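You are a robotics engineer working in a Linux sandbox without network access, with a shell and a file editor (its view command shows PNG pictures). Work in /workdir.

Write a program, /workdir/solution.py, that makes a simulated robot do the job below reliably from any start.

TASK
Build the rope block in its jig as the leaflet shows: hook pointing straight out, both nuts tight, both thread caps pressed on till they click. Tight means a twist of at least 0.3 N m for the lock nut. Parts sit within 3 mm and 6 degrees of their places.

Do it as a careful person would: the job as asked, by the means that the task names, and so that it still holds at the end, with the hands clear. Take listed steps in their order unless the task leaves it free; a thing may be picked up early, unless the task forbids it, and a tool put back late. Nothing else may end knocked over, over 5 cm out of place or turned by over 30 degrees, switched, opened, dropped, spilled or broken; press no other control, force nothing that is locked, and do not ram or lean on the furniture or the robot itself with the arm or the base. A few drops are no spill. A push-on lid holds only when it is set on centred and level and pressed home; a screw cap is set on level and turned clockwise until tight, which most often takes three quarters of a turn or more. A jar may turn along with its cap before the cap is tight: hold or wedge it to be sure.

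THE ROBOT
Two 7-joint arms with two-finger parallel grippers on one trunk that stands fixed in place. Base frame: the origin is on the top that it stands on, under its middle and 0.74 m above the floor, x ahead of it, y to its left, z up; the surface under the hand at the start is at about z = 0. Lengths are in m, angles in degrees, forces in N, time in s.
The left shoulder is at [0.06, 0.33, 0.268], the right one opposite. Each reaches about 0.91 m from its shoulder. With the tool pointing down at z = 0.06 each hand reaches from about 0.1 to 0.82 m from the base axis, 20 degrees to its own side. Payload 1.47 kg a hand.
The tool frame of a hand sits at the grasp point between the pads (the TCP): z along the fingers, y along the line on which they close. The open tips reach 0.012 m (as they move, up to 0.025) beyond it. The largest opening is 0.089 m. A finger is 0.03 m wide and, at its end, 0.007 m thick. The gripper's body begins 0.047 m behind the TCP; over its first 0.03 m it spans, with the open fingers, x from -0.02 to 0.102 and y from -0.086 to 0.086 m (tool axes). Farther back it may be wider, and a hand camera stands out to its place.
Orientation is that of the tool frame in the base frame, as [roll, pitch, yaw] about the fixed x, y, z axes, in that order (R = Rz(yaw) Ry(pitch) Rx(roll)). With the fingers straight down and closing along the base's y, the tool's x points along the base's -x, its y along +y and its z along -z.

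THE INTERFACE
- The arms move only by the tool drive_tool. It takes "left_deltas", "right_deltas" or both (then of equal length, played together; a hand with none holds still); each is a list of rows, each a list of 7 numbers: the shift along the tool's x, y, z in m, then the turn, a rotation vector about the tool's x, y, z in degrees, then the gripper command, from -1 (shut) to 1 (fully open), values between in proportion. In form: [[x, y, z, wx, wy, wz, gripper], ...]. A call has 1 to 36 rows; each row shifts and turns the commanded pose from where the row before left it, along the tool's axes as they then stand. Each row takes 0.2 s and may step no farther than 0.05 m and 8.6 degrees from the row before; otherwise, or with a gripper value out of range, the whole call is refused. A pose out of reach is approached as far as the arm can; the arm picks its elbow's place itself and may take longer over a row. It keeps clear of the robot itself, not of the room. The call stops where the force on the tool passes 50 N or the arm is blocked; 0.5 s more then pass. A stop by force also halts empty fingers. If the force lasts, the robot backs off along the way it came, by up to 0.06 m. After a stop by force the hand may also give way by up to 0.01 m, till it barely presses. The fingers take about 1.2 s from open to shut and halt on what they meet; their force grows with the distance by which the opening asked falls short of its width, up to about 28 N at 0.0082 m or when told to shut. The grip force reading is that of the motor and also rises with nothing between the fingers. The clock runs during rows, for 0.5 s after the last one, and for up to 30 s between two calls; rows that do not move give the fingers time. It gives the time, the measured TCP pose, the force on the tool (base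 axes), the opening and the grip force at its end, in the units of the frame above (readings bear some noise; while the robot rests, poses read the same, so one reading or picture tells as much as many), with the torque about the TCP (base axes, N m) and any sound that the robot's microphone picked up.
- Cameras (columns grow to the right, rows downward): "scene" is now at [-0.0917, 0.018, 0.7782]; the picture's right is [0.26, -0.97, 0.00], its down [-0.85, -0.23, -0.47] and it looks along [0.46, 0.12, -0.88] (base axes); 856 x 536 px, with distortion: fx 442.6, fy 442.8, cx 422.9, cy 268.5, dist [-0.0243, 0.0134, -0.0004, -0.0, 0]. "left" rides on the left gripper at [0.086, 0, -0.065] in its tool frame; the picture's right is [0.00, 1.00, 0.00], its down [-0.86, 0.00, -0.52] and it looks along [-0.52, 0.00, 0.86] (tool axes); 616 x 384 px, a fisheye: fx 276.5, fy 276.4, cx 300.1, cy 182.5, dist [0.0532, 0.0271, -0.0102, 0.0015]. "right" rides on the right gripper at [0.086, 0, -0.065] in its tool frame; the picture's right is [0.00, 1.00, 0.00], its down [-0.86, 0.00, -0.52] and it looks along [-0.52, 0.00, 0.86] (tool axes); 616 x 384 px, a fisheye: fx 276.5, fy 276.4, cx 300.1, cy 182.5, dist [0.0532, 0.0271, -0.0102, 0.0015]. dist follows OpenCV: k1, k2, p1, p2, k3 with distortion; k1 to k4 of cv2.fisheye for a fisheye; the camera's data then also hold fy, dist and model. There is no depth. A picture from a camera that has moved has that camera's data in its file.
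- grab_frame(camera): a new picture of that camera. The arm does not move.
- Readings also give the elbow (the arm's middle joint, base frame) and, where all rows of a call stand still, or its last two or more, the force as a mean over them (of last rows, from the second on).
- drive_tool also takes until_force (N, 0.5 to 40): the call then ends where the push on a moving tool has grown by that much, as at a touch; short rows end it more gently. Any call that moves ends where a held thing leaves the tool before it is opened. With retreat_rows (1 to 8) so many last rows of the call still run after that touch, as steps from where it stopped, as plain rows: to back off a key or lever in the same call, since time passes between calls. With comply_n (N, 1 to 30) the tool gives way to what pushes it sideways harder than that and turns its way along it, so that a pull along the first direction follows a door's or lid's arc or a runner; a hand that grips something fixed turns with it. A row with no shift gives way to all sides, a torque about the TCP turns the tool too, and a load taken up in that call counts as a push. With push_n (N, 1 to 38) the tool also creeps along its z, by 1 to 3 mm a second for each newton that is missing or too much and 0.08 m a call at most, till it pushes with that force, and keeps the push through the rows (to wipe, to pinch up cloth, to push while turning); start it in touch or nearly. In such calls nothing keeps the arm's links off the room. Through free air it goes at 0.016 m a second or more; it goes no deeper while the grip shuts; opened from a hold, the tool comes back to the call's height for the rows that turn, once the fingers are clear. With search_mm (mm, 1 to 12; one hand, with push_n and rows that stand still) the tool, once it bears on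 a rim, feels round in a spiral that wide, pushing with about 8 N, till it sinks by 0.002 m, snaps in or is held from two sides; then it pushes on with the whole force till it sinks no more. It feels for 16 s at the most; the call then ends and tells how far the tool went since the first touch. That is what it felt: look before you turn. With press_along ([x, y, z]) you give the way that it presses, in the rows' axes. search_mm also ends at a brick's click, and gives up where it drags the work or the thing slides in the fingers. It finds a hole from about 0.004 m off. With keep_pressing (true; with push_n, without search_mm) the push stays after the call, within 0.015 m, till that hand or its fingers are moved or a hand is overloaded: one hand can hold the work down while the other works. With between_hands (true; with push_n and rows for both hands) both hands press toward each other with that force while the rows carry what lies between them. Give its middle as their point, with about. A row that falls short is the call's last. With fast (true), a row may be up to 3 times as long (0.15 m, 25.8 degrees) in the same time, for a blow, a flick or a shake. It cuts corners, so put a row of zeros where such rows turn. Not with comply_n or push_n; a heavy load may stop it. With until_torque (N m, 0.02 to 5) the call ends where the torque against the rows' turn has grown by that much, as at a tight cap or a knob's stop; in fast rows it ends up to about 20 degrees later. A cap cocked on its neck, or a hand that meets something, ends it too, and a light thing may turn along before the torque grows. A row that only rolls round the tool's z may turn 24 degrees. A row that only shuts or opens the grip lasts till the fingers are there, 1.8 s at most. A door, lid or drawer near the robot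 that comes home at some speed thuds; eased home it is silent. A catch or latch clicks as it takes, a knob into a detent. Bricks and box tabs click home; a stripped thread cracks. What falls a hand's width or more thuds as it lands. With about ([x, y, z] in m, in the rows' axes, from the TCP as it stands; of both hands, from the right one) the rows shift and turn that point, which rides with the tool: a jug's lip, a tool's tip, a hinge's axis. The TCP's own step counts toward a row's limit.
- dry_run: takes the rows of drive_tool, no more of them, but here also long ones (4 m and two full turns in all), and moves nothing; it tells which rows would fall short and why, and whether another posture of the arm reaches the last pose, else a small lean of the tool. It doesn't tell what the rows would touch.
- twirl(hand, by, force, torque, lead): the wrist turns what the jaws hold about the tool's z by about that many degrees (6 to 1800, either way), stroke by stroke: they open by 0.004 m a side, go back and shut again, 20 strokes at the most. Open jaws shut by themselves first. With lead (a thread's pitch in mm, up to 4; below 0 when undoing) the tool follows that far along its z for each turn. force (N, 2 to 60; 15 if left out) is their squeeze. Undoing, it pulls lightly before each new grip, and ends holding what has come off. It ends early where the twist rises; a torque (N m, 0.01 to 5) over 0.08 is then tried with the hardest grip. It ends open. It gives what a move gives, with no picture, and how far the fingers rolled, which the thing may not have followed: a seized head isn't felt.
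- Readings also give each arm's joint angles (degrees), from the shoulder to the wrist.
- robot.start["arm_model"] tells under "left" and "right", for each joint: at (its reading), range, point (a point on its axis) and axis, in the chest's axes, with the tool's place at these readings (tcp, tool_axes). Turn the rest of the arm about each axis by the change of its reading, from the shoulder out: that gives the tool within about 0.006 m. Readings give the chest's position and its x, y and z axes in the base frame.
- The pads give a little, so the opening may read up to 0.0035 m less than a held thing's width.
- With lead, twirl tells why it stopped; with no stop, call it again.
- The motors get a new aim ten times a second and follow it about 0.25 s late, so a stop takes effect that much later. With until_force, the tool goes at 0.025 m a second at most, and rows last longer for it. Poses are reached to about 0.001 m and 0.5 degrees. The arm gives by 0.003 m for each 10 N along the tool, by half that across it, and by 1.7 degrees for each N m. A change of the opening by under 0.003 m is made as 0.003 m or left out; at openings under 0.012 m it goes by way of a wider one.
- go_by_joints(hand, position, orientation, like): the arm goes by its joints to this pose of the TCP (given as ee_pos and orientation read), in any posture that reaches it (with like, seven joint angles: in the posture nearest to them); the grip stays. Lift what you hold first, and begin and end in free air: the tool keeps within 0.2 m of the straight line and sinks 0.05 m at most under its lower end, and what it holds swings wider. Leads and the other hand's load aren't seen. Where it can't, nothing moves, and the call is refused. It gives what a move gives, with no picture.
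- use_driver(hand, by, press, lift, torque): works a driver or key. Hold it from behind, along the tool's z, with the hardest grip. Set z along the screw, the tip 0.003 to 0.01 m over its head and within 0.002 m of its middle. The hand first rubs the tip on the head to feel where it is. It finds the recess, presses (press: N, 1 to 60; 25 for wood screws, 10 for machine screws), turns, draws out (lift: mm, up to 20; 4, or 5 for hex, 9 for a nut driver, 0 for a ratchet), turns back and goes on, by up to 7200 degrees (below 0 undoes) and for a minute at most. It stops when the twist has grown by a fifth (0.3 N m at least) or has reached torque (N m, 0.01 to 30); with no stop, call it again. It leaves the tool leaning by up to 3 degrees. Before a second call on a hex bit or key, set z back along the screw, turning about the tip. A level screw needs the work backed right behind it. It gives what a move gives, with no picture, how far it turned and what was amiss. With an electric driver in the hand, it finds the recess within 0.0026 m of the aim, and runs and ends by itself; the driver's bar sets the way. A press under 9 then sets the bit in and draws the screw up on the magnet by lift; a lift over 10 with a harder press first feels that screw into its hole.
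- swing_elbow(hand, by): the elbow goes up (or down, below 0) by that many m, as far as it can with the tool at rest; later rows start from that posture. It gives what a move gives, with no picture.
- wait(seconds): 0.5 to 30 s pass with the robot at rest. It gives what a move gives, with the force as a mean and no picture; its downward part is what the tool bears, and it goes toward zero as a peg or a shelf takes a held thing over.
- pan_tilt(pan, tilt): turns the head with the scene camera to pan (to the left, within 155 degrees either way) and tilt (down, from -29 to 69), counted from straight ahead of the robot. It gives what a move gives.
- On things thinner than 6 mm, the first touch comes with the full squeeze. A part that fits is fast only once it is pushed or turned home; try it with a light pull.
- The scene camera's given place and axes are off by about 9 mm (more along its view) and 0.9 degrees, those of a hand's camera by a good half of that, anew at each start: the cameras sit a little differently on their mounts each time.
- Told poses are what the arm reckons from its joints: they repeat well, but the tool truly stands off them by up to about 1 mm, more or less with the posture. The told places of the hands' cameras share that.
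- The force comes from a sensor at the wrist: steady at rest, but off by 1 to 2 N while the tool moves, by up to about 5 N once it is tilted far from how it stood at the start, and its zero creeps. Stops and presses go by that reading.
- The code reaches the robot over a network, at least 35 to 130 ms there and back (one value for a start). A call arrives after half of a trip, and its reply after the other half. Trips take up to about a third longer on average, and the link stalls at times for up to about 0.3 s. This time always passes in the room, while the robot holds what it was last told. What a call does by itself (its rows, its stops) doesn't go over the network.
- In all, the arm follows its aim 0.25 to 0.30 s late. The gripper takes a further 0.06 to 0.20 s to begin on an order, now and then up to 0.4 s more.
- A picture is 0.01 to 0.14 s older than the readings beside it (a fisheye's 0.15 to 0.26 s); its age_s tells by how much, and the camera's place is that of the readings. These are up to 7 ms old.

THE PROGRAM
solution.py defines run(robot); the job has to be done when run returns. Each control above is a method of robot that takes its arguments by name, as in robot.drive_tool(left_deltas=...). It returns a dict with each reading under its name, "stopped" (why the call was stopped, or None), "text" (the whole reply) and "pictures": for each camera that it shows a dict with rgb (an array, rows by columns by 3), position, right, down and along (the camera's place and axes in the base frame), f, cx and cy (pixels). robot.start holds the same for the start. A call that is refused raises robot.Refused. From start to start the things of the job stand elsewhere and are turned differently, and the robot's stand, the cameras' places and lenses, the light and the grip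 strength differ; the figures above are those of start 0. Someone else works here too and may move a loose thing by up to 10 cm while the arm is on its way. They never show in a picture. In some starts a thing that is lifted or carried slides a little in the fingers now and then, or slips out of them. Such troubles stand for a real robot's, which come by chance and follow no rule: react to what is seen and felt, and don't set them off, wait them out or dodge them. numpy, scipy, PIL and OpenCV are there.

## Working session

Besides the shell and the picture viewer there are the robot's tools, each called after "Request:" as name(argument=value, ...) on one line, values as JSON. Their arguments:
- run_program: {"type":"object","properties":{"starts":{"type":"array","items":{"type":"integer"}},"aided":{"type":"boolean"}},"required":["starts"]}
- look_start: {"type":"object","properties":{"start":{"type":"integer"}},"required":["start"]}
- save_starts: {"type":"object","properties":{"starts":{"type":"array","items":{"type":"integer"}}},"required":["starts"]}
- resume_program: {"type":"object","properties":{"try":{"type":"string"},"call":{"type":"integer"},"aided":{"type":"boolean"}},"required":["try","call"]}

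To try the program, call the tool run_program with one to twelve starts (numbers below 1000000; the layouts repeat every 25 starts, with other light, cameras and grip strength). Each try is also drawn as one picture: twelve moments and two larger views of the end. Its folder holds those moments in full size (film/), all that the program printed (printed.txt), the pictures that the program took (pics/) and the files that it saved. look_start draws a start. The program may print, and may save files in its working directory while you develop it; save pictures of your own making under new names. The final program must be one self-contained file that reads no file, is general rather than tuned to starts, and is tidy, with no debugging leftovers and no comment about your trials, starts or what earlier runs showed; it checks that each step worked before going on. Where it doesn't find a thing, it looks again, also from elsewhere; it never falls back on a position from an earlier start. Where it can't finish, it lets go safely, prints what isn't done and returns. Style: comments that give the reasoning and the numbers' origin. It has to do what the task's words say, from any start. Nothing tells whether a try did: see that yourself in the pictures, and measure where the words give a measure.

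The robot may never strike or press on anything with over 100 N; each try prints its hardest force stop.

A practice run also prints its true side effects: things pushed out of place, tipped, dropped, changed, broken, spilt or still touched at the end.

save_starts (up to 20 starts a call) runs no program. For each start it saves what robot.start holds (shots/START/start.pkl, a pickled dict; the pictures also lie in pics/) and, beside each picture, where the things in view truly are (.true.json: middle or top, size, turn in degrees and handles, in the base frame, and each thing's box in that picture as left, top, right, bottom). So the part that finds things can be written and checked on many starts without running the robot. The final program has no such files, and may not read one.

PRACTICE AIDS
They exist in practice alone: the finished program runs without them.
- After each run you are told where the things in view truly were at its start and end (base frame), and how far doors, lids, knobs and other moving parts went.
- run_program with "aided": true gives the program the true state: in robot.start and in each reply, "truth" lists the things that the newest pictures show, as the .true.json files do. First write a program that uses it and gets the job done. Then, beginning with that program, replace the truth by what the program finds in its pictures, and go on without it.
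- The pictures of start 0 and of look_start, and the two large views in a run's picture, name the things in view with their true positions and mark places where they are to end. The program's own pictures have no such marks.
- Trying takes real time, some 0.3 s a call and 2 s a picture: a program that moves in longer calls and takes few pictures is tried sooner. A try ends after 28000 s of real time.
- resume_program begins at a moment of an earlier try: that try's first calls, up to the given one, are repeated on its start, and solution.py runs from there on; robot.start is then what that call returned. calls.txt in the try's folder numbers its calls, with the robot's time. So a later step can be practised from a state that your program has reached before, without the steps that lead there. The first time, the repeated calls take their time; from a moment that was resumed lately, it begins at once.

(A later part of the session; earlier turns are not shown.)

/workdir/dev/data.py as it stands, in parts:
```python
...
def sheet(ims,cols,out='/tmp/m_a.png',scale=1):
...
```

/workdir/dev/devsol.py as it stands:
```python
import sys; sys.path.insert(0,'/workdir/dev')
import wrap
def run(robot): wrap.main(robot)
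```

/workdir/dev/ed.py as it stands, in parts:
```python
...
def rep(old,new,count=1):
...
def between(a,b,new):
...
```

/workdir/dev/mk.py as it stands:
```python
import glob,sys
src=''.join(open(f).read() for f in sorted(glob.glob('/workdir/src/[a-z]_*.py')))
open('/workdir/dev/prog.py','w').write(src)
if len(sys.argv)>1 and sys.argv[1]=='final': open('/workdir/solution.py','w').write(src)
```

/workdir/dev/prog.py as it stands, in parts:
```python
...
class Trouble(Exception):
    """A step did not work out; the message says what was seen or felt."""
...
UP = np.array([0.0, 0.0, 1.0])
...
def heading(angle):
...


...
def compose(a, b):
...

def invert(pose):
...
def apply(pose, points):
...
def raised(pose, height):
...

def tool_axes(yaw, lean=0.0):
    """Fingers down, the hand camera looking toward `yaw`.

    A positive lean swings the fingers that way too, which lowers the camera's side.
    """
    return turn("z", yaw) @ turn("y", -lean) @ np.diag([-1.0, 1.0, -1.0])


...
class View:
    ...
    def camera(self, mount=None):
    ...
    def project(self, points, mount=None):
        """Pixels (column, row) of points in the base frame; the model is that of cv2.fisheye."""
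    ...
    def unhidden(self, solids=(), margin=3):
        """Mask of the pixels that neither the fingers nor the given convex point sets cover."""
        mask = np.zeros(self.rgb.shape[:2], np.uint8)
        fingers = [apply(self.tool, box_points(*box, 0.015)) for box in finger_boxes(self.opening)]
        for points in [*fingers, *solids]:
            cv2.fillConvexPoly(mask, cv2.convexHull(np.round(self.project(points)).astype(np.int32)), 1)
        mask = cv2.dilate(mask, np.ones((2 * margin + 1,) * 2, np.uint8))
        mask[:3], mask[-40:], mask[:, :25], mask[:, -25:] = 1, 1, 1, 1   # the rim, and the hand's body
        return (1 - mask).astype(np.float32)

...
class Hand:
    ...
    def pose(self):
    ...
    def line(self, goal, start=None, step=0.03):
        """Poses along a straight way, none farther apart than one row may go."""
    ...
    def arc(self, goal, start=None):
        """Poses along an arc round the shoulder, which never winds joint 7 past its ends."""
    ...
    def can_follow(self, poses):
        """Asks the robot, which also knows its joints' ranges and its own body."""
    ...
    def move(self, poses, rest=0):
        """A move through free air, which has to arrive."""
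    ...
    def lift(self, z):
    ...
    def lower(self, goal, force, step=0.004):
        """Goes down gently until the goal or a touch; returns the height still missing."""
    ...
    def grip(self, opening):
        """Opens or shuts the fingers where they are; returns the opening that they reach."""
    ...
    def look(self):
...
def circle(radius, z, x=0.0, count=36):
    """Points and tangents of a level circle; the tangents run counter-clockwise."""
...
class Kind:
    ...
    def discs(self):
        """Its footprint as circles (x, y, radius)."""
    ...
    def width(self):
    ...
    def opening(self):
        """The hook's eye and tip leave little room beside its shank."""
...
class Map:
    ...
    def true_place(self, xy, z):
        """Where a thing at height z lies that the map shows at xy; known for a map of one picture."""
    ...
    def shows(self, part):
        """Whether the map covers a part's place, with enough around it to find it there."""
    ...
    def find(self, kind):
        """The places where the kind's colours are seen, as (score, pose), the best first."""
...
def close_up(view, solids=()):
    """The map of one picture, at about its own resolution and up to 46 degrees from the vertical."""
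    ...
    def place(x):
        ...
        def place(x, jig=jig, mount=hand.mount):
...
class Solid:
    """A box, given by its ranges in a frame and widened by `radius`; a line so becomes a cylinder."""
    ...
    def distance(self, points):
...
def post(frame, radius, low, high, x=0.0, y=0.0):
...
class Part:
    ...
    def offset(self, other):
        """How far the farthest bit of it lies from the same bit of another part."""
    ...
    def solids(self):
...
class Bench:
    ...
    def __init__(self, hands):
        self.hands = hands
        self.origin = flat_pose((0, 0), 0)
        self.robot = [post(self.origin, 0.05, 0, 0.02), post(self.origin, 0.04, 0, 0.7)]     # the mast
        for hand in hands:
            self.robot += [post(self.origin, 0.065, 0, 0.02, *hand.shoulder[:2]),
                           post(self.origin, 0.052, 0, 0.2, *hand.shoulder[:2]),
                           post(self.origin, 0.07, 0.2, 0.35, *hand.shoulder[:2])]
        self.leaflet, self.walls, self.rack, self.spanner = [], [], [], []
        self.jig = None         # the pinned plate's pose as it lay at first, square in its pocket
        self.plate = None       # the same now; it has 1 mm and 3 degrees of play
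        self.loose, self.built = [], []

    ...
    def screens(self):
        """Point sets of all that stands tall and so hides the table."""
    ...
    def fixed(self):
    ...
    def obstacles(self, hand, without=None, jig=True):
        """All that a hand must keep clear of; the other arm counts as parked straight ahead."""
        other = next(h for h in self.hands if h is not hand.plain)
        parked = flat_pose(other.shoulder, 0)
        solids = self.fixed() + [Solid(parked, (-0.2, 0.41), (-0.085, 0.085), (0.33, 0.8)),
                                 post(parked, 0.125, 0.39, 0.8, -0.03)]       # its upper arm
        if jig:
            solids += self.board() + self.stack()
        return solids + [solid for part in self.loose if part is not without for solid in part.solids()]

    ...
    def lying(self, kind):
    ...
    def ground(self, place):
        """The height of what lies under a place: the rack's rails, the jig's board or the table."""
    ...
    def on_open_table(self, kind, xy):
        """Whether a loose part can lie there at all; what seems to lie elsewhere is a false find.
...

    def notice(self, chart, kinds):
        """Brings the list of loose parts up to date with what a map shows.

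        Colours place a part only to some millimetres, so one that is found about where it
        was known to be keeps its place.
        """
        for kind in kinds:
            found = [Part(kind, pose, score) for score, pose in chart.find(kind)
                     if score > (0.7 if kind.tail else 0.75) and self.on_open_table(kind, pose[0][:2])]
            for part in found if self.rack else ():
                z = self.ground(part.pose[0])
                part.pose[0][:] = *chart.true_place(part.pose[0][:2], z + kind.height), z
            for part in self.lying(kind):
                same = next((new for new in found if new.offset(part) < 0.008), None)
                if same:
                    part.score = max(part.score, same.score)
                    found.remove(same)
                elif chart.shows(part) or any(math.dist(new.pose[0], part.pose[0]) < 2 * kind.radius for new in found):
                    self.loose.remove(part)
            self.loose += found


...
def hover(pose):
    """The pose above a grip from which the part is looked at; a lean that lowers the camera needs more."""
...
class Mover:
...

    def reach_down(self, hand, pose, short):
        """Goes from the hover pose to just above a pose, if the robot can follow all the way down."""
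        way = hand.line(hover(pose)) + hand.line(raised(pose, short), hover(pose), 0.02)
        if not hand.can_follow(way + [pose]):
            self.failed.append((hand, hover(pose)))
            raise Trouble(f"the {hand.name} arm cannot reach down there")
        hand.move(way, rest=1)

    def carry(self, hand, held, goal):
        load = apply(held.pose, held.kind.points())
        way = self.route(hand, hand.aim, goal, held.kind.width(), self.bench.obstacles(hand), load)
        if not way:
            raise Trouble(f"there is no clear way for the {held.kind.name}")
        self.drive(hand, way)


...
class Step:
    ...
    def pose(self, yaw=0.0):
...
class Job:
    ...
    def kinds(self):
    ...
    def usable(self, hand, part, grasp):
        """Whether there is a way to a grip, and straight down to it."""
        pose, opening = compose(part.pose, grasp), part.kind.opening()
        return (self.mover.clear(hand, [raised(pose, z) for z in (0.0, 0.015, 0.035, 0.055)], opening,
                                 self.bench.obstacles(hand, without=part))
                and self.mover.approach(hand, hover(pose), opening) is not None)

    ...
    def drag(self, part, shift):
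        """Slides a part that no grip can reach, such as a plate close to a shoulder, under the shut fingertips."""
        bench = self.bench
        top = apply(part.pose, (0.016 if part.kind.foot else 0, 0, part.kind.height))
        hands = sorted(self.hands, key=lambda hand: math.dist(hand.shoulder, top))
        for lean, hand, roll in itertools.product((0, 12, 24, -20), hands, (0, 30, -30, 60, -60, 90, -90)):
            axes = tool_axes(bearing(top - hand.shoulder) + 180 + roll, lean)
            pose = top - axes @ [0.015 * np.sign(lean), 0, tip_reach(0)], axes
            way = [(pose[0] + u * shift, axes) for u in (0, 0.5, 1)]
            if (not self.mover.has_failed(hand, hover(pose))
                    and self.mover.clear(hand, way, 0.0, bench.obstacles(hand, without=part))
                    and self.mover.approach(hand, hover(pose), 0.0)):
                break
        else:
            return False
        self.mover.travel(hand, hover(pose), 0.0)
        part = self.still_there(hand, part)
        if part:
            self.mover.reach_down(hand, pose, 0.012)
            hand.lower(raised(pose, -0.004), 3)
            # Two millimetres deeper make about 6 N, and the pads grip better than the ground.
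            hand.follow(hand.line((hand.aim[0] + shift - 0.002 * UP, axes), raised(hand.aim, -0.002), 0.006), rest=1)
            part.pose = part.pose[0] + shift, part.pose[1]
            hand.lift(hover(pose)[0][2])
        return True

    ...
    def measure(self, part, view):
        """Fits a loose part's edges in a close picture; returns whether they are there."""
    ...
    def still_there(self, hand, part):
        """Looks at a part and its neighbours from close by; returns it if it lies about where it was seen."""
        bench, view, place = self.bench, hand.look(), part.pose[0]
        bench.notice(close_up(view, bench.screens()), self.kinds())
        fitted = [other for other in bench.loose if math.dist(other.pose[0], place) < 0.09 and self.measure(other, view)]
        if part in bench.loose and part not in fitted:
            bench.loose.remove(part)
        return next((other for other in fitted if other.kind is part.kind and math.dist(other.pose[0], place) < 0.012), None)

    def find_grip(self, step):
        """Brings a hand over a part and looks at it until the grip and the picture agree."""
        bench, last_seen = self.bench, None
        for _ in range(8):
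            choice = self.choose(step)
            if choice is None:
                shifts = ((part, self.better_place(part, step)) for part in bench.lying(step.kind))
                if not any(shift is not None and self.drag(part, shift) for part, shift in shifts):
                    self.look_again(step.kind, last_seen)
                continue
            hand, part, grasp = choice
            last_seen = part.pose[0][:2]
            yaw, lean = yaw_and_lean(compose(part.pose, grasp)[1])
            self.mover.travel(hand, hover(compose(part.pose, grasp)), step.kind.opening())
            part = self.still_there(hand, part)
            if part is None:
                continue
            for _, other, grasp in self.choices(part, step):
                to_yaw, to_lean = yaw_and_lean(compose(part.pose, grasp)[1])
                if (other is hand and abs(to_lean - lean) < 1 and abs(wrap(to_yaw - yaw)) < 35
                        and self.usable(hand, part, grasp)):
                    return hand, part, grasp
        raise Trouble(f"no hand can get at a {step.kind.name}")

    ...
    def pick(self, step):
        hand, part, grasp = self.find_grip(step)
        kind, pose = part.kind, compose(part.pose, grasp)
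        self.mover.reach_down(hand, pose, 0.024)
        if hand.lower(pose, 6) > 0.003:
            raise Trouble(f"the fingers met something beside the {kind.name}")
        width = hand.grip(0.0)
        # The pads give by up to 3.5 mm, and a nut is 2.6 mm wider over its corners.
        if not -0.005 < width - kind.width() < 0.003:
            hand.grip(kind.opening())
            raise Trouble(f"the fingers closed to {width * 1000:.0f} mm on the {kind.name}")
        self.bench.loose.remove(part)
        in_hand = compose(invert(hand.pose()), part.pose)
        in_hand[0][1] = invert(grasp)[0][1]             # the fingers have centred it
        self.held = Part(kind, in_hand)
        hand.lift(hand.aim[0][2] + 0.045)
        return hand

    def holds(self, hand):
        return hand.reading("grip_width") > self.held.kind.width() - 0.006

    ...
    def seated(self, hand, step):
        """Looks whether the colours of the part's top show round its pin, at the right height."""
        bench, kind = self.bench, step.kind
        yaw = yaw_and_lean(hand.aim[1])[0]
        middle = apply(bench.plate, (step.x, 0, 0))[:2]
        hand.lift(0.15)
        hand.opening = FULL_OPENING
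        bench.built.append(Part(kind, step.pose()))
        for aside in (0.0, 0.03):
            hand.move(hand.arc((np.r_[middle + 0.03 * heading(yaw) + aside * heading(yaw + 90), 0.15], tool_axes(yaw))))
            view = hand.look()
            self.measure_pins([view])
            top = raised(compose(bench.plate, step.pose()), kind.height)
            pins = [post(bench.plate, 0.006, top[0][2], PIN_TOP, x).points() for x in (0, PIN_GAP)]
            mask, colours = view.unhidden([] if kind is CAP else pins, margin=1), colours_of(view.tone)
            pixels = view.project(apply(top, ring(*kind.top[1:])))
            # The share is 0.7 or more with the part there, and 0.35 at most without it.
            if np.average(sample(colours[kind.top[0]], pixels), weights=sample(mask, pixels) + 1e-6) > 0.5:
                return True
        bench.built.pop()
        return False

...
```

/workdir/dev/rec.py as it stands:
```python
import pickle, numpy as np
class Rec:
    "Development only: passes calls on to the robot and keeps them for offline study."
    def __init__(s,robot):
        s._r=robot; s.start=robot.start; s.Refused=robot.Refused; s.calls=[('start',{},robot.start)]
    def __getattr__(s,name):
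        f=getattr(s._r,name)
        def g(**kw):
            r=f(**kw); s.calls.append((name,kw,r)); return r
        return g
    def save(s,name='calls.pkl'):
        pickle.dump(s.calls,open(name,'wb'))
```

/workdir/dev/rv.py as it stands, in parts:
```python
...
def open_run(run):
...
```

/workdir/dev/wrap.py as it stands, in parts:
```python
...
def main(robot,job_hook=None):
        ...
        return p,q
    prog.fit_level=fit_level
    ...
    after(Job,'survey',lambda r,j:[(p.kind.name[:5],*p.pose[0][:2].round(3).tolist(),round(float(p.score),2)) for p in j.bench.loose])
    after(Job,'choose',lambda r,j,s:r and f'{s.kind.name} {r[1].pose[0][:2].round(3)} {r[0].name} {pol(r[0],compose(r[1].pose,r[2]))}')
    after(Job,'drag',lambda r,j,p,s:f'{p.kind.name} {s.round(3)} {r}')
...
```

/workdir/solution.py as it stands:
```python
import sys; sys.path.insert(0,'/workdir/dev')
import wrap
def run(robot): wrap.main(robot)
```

View /tmp/m_a.png

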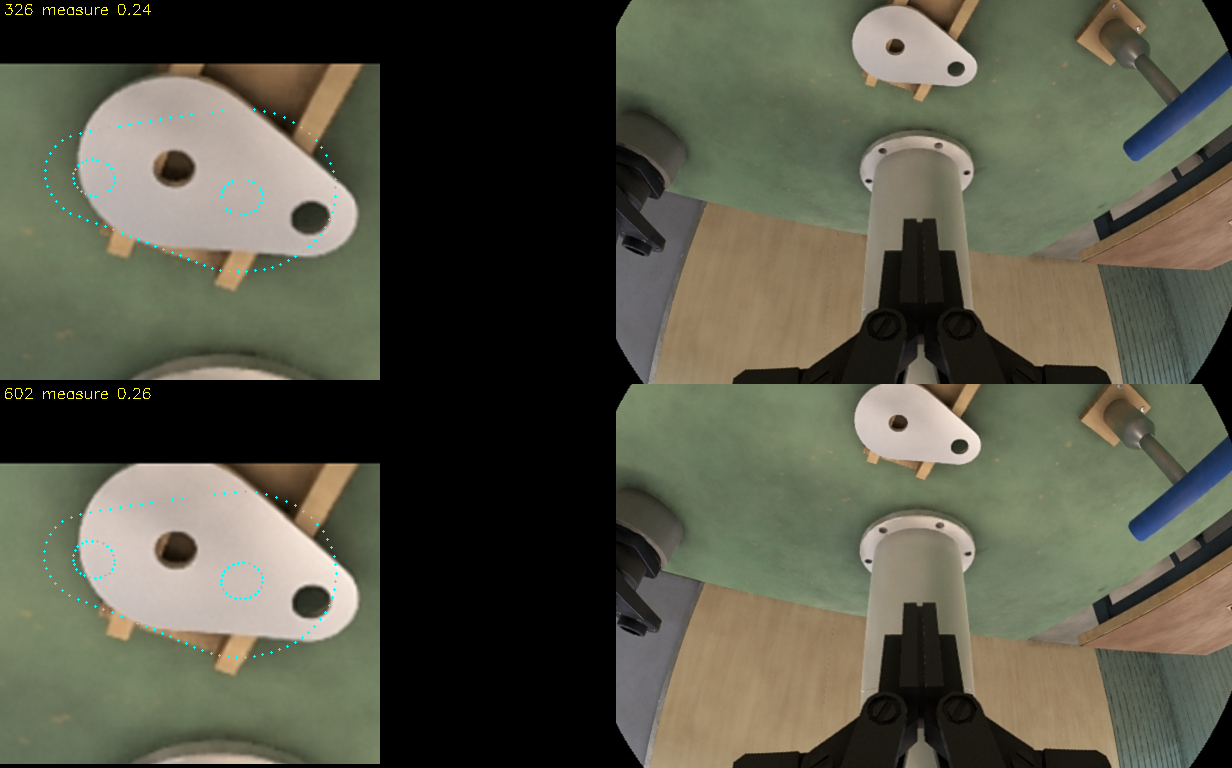

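```bash
cd /workdir/dev && python3 - <<'E'
from rv import *
d,calls,fits,state=open_run('030_start405')
F=[f for f in fits if f['calls'][0]==381]
f=F[0]; rgb=list(calls[381][2]['pictures'].values())[0]['rgb'].copy()
rgb[~f['masks'][0]]//=2
for p in f['px'][0]: cv2.circle(rgb,tuple(np.round(p).astype(int)),1,(0,255,255),-1)
sheet([rgb],1)
print(calls[380][2]['left_ee_pos'],calls[380][2]['left_orientation'])
E
```

```text
[0.0633, 0.2163, 0.1576] [-180.0, 27.8, -104.9]
```

View /tmp/m_a.png

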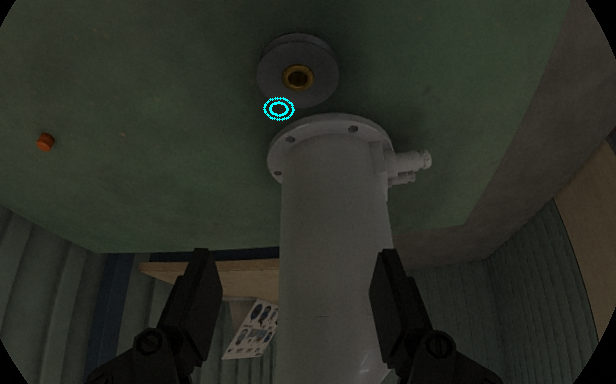

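```bash
cd /workdir/dev && python3 - <<'E'
from ed import *
rep('''        for points in [*fingers, *solids]:
            cv2.fillConvexPoly(mask, cv2.convexHull(np.round(self.project(points)).astype(np.int32)), 1)
''','''        for points in [*fingers, *solids]:
            points = points[apply(invert(self.camera()), points)[:, 2] > 0]      # those before the lens
            if len(points):
                cv2.fillConvexPoly(mask, cv2.convexHull(np.round(self.project(points)).astype(np.int32)), 1)
''')
rep('''def tool_axes(yaw''','''def backed(pose, distance):
    return pose[0] - distance * pose[1][:, 2], pose[1]


def tool_axes(yaw''')
rep('''                           post(self.origin, 0.07, 0.2, 0.35, *hand.shoulder[:2])]
''','''                           post(self.origin, 0.07, 0.2, 0.35, *hand.shoulder[:2])]
        # The robot keeps its hands out of a wider collar round each column than the column itself.
        self.collars = [post(self.origin, 0.097, 0.055, 0.1, *hand.shoulder[:2]) for hand in hands]
''')
rep('''        solids = self.fixed() + [Solid(parked, (-0.2, 0.41), (-0.085, 0.085), (0.33, 0.8)),
                                 post(parked, 0.125, 0.39, 0.8, -0.03)]       # its upper arm
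''','''        solids = self.fixed() + self.collars + [Solid(parked, (-0.2, 0.41), (-0.085, 0.085), (0.33, 0.8)),
                                                post(parked, 0.125, 0.39, 0.8, -0.03)]      # its upper arm
''')
rep('''        """Whether there is a way to a grip, and straight down to it."""''','''        """Whether there is a way to a grip, the last of it along the fingers."""''')
rep('''[raised(pose, z) for z in (0.0, 0.015, 0.035, 0.055)]''','''[backed(pose, z) for z in (0.0, 0.015, 0.035, 0.055)]''')
between('''    def reach_down(self''','''    def carry(self''','''    def reach_down(self, hand, pose, short):
        """Goes from the hover pose to just before a pose, if the robot can follow all the way."""
        way = hand.line(backed(pose, 0.075), step=0.02)
        way += hand.line(backed(pose, short), way[-1], 0.02)
        if not hand.can_follow(way + [pose]):
            self.failed.append((hand, hover(pose)))
            raise Trouble(f"the {hand.name} arm cannot reach down there")
        hand.move(way, rest=1)

''')
between('''        if hand.lower(pose, 6) > 0.003:''','''    def holds(self''','''        width = hand.grip(0.0) if hand.lower(pose, 6) < 0.003 else hand.opening
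        # The pads give by up to 3.5 mm, and a nut is 2.6 mm wider over its corners.
        if -0.005 < width - kind.width() < 0.003:
            self.bench.loose.remove(part)
            in_hand = compose(invert(hand.pose()), part.pose)
            in_hand[0][1] = invert(grasp)[0][1]         # the fingers have centred it
            self.held = Part(kind, in_hand)
        else:
            hand.grip(kind.opening())
        hand.move(hand.line(backed(hand.aim, 0.05), step=0.02))
        if not self.held:
            raise Trouble(f"the fingers missed the {kind.name}, ending {width * 1000:.0f} mm apart")
        return hand

''')
rep('''            hand.lift(hover(pose)[0][2])
        return True''','''            hand.move(hand.line(backed(hand.aim, 0.075), step=0.02))
        return True''')
between('''        bench, view, place = self.bench, hand.look(), part.pose[0]''','''    def find_grip''','''        bench, view, place = self.bench, hand.look(), part.pose[0]

        def confirmed(parts):
            return [other for other in parts if math.dist(other.pose[0], place) < 0.09 and self.measure(other, view)]

        known, sure = list(bench.loose), confirmed(bench.loose)
        bench.notice(close_up(view, bench.screens()), self.kinds(), sure)
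        sure += confirmed(other for other in bench.loose if other not in known)
        if part in bench.loose and part not in sure:
            bench.loose.remove(part)
        return next((other for other in sure if other.kind is part.kind and math.dist(other.pose[0], place) < 0.012), None)

''')
between('''    def notice(self, chart, kinds):''',None,'''    def notice(self, chart, kinds, sure=()):
        """Brings the list of loose parts up to date with what a map shows.

        Colours place a part only to some millimetres, so one that is found about where it
        was known to be keeps its place. Nor do they count against parts that are `sure`.
        """
        taken = [solid for part in sure for solid in part.solids()]
        for kind in kinds:
            found = [Part(kind, pose, score) for score, pose in chart.find(kind)
                     if score > (0.7 if kind.tail else 0.75) and self.on_open_table(kind, pose[0][:2])]
            for part in found if self.rack else ():
                z = self.ground(part.pose[0])
                part.pose[0][:] = *chart.true_place(part.pose[0][:2], z + kind.height), z
            found = [part for part in found
                     if all(solid.distance(part.pose[0][None] + 0.002 * UP) > 0.006 for solid in taken)]
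            for part in self.lying(kind):
                same = next((new for new in found if new.offset(part) < 0.008), None)
                if same:
                    part.score = max(part.score, same.score)
                    found.remove(same)
                elif part not in sure and (chart.shows(part) or any(
                        math.dist(new.pose[0], part.pose[0]) < 2 * kind.radius for new in found)):
                    self.loose.remove(part)
            self.loose += found
''')
E
cd /workdir && python3 dev/mk.py && cat dev/t12.py
```

```text
# offline check of the planner on all layouts, from the truth
from t7 import *
from lay import layout
import time,sys
start=pickle.load(open('/workdir/shots/0/start.pkl','rb'))
def make(L):
    T=layout(L); j=Job(Fake(start)); b=j.bench
    t=([t for t in T if 'pinned' in t['name']] or [dict(centre={12:(.3,-.046),18:(.25,.004)}.get(L),yaw=-90)])[0]; b.jig=b.plate=flat_pose(np.array(t['centre'][:2])-.016*heading(t['yaw']),0,t['yaw'])
    lf=[t for t in T if 'leaf' in t['name']]
    if lf: t=lf[0]; b.set_leaflet(flat_pose(np.array(t['centre'][:2])-.0965*heading(t['yaw']+90),0,t['yaw']))
    b.loose=[Part(*true_pose(t)) for t in T if t['name'][:6] in K]; b.set_rack()
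    c=apply(b.jig,[.42,.03,0])[:2]; b.set_spanner(np.array([c+u*b.jig[1][:2,1] for u in(-.04,0,.04)]))
    j.chart=Map(*TABLE,.01); j.chart.weight[:]=1; j.chart.total[:]=1
    return j
if __name__=='__main__':
  for L in map(int,sys.argv[1:]) if sys.argv[1:] else range(25):
    j=make(L); b=j.bench; o=[]; t0=time.time()
    if b.walls: o.append(f'wall {min(b.walls[0].distance(p.pose[0][None])[0] for p in b.loose):.2f} ')
    for s in STEPS:
        try:
            c=j.choose(s)
            if not c:
                if not b.lying(s.kind): raise Trouble('no '+s.kind.name)
                p=b.lying(s.kind)[0]; sh=j.better_place(p,s); o.append(f'<DRAG {s.kind.name} {sh if sh is None else sh.round(2)}>')
                if sh is None: raise Trouble('stuck')
                p.pose=p.pose[0]+sh,p.pose[1]; c=j.choose(s)
            h,p,g=c; pose=compose(p.pose,g); P=h.polar(pose); gap=b.clearance(h,pose,s.kind.opening(),b.obstacles(h,p)); b.loose.remove(p)
            d=j.seat_pose(h,s,g) is not None
            if not d: h.aim=raised(pose,.045); j.held=Part(s.kind,invert(g)); j.spare_place(h,s)
            o.append((h.name[0].upper() if h.flip else h.name[0])+(f'[{s.kind.name[:6]} r{P[0]:.2f} roll{P[3]:.0f} lean{P[4]:.0f} gap{gap*1e3:.0f}{"" if d else " RELAY"}]' if abs(P[4])>1 or not d or (gap<.004 and not s.kind.foot) else ''))
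        except Trouble as e: o.append(f'<{e}>')
        b.built.append(Part(s.kind,flat_pose((s.x,0),s.seat)))
    print(L,round(time.time()-t0),''.join(o))
```

```bash
cd /workdir/dev && python3 - <<'E'
from ed import *
rep('''        taken = [solid for part in sure for solid in part.solids()]
''','''        taken = [(apply(part.pose, (x, y, 0))[:2], radius) for part in sure for x, y, radius in part.kind.discs()]
''')
rep('''            found = [part for part in found
                     if all(solid.distance(part.pose[0][None] + 0.002 * UP) > 0.006 for solid in taken)]
''','''            found = [part for part in found if all(math.dist(part.pose[0][:2], xy) > r + 0.006 for xy, r in taken)]
''')
E
cd /workdir && python3 dev/mk.py && cd dev && (python3 t12.py 0 1 2 3 4 5 6 7 8 9 10 11 12 > /tmp/p1.txt & python3 t12.py 13 14 15 16 17 18 19 20 21 22 23 24 > /tmp/p2.txt; wait; cat /tmp/p1.txt /tmp/p2.txt | cut -c1-330)
```

```text
0 12 wall 0.30 llrr[brass  r0.56 roll-156 lean10 gap5]l[sheave r0.21 roll4 lean10 gap20]l[hook r0.33 roll-5 lean0 gap20 RELAY]rl[spacer r0.20 roll-1 lean10 gap20]L[sheave r0.17 roll-5 lean0 gap20 RELAY]rrlrl
1 12 wall 0.29 llrllr<DRAG divider plate [0.07 0.   0.  ]>rrlrlrrr
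2 8 wall 0.29 rrlrr[sheave r0.78 roll-22 lean-20 gap9 RELAY]lrll[sheave r0.82 roll-2 lean-40 gap20 RELAY]lrr[lock n r0.74 roll6 lean-12 gap20]lr[thread r0.33 roll-117 lean-12 gap9]
3 13 wall 0.31 llrL[brass  r0.12 roll-2 lean10 gap8 RELAY]llrL[spacer r0.12 roll-6 lean10 gap9 RELAY]l[sheave r0.19 roll4 lean10 gap11]rlrll
4 13 wall 0.15 rlrL[brass  r0.14 roll3 lean0 gap12 RELAY]l[sheave r0.18 roll8 lean10 gap20]lrlr[sheave r0.52 roll155 lean10 gap18]rllll
5 14 rlrl[brass  r0.19 roll-4 lean10 gap20]l[sheave r0.18 roll-2 lean10 gap20]l<DRAG divider plate [0.07 0.   0.  ]>rrL[sheave r0.11 roll-1 lean20 gap8 RELAY]rrrlR[thread r0.13 roll-2 lean0 gap9 RELAY]
6 16 wall 0.27 llrlllrl[spacer r0.34 roll-113 lean-6 gap5]L[sheave r0.12 roll-1 lean10 gap9 RELAY]rrlrl
7 15 wall 0.30 lrrll[sheave r0.20 roll-2 lean10 gap20]l<DRAG divider plate [0.07 0.   0.  ]>rrl[sheave r0.17 roll7 lean10 gap20]rlrrr
8 12 wall 0.29 llrll[sheave r0.20 roll1 lean10 gap20]l<DRAG divider plate [0.07 0.   0.  ]>rl[spacer r0.34 roll81 lean10 gap9]r[sheave r0.53 roll-122 lean10 gap12]rrlrr
9 15 wall 0.30 rrl[divide r0.71 roll24 lean-6 gap6]l[brass  r0.38 roll2 lean10 gap20]lR[hook r0.20 roll83 lean0 gap20 RELAY]r[divide r0.71 roll-26 lean-6 gap6]rrlrrlr
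10 14 wall 0.28 llrlll<DRAG divider plate [0.07 0.   0.  ]>rL[spacer r0.12 roll-1 lean10 gap7 RELAY]l[sheave r0.21 roll7 lean10 gap20]rrlrl
11 12 wall 0.28 llrlll<DRAG divider plate [0.07 0.   0.  ]>rlL[sheave r0.17 roll-0 lean0 gap20 RELAY]rlrrr
12 13 wall 0.22 llrl[brass  r0.19 roll-3 lean10 gap15]ll<DRAG divider plate [0.07 0.   0.  ]>rrlrrL[lock n r0.15 roll25 lean0 gap8 RELAY]rr
13 11 llrlll<DRAG divider plate [0.07 0.   0.  ]>rl[spacer r0.18 roll-5 lean10 gap20]lrllrr
14 14 wall 0.26 llrlll<DRAG divider plate [0.07 0.   0.  ]>rlrrrr[lock n r0.19 roll5 lean10 gap5]rl
15 12 wall 0.17 llrlllrl[spacer r0.18 roll-5 lean10 gap20]L[sheave r0.12 roll3 lean10 gap11 RELAY]rrrrl
16 14 wall 0.23 rrrrrrl[divide r0.71 roll21 lean-6 gap6]rR[sheave r0.12 roll-2 lean20 gap17 RELAY]lrL[lock n r0.13 roll-23 lean20 gap10 RELAY]rl
17 13 wall 0.26 lrrll[sheave r0.20 roll-4 lean10 gap20]l<DRAG divider plate [0.07 0.   0.  ]>rl[spacer r0.11 roll5 lean28 gap1 RELAY]r[sheave r0.52 roll-146 lean10 gap19]rll[lock n r0.21 roll27 lean10 gap20]lr
18 16 wall 0.29 llrL[brass  r0.13 roll-5 lean0 gap6 RELAY]rl[hook r0.38 roll10 lean0 gap20 RELAY]<DRAG divider plate [0.07 0.   0.  ]>rlL[sheave r0.16 roll4 lean0 gap20 RELAY]rrlrr
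19 15 wall 0.28 llrlll[hook r0.42 roll5 lean-12 gap10]<DRAG divider plate [0.07 0.   0.  ]>rL[spacer r0.12 roll-0 lean20 gap11 RELAY]lrrrll
20 14 llrrlr<DRAG divider plate [0.07 0.   0.  ]>rrlrl<DRAG lock nut [ 0.06 -0.04  0.  ]>rrl
21 12 llrrrr<DRAG divider plate [0.07 0.   0.  ]>rl[spacer r0.21 roll2 lean10 gap20]r[sheave r0.53 roll-137 lean10 gap16]rrrlr
22 13 wall 0.31 rlrlllr[divide r0.20 roll70 lean10 gap6]ll[sheave r0.20 roll-3 lean10 gap20]rllll
23 12 wall 0.27 rlrlL[sheave r0.16 roll-6 lean0 gap18 RELAY]l<DRAG divider plate [0.07 0.   0.  ]>rlL[sheave r0.15 roll0 lean0 gap8 RELAY]rrllr
24 12 wall 0.22 llrll[sheave r0.21 roll3 lean10 gap20]lrlL[sheave r0.15 roll5 lean0 gap13 RELAY]rrlll
```

```bash
cd /workdir/dev && cat t39.py | head -30; python3 t39.py 2>&1 | cut -c1-230 | tail -30
```

```text
from rv import *
import os,re
n_runs=0; n_picks=0
for d in sorted(glob.glob('/workdir/runs/0[123]*_start*')):
    if not os.path.exists(d+'/log.txt') or not os.path.exists(d+'/calls.pkl'): continue
    L=open(d+'/log.txt').read().splitlines(); picks=[l for l in L if re.search(r'\] grip [1-9]',l)]
    n_runs+=len(picks)>3; n_picks+=len(picks)
    S=[l for l in L if '!!' in l and('left the tool' in l or 'slipped' in l)]
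    if not S: continue
    calls=pickle.load(open(d+'/calls.pkl','rb'))
    for l in S:
        c=int(l[1:].split()[0]); g=[int(p[1:].split()[0]) for p in picks if int(p[1:].split()[0])<c][-1]
        while 'left_ee_pos' not in calls[c][2]: c-=1
        h=[x for x in('left','right') if x+'_deltas' in calls[g][1]][0]
        p0,p1=np.array(calls[g][2][h+'_ee_pos']),np.array(calls[c][2][h+'_ee_pos'])
        print(d[-12:],l.split('!! ')[1].split(' on ')[0],'dt %.1f'%(calls[c][2]['time']-calls[g][2]['time']),'calls',c-g,'dxy %.3f z %.3f'%(math.dist(p0[:2],p1[:2]),p1[2]),'slipped' in l and 'late' or '',calls[c][2].get('heard') or '')
print(n_runs,n_picks)
s/022_start5 divider plate dt 2.9 calls 3 dxy 0.104 z 0.114  
s/022_start5 Stopped: the divider plate slipped out of the fingers. Not done: divider plate dt 5.4 calls 5 dxy 0.263 z 0.067 late 
023_start200 sheave dt 3.7 calls 3 dxy 0.097 z 0.094  
023_start200 divider plate dt 3.5 calls 3 dxy 0.107 z 0.114  
023_start203 sheave dt 3.4 calls 3 dxy 0.082 z 0.131  
023_start203 spacer dt 1.4 calls 1 dxy 0.001 z 0.075  
023_start203 sheave dt 3.4 calls 3 dxy 0.070 z 0.132  
023_start207 hook dt 1.4 calls 1 dxy 0.000 z 0.071  
023_start213 sheave dt 3.6 calls 3 dxy 0.079 z 0.158  
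025_start309 sheave dt 1.5 calls 1 dxy 0.001 z 0.069  
025_start309 top plate dt 1.4 calls 1 dxy 0.001 z 0.082  
025_start317 brass bush dt 3.8 calls 3 dxy 0.121 z 0.165  thud
028_start414 top plate dt 1.4 calls 1 dxy 0.000 z 0.082  
028_start423 brass bush dt 4.0 calls 3 dxy 0.256 z 0.151  thud
028_start423 sheave dt 3.8 calls 3 dxy 0.070 z 0.099  
028_start423 sheave dt 4.3 calls 3 dxy 0.222 z 0.072  
028_start423 lock nut dt 3.8 calls 3 dxy 0.096 z 0.151  thud
030_start403 sheave dt 1.4 calls 1 dxy 0.000 z 0.069  
030_start414 spacer dt 3.5 calls 3 dxy 0.043 z 0.131  
030_start416 divider plate dt 35.0 calls 25 dxy 0.279 z 0.085 late 
34 488
```

```bash
cd /workdir/dev && python3 - <<'E'
from ed import *
rep('''            hand.move(hand.arc((np.r_[middle + 0.03 * heading(yaw) + aside * heading(yaw + 90), 0.15], tool_axes(yaw))))
''','''            place = middle + 0.03 * heading(yaw) + aside * heading(yaw + 90)
            with contextlib.suppress(Trouble):          # from a little short of there it shows as well
                hand.move(hand.arc((np.r_[place, 0.15], tool_axes(yaw))))
''')
E
cd /workdir && python3 dev/mk.py && cp dev/devsol.py solution.py && sed -i 's/{r\[0\].name} {pol/{r[0].name}{r[0].flip or ""} {pol/' dev/wrap.py && python3 -c "import sys; sys.path.insert(0,'dev'); import wrap"
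```

```text
(no output)
```

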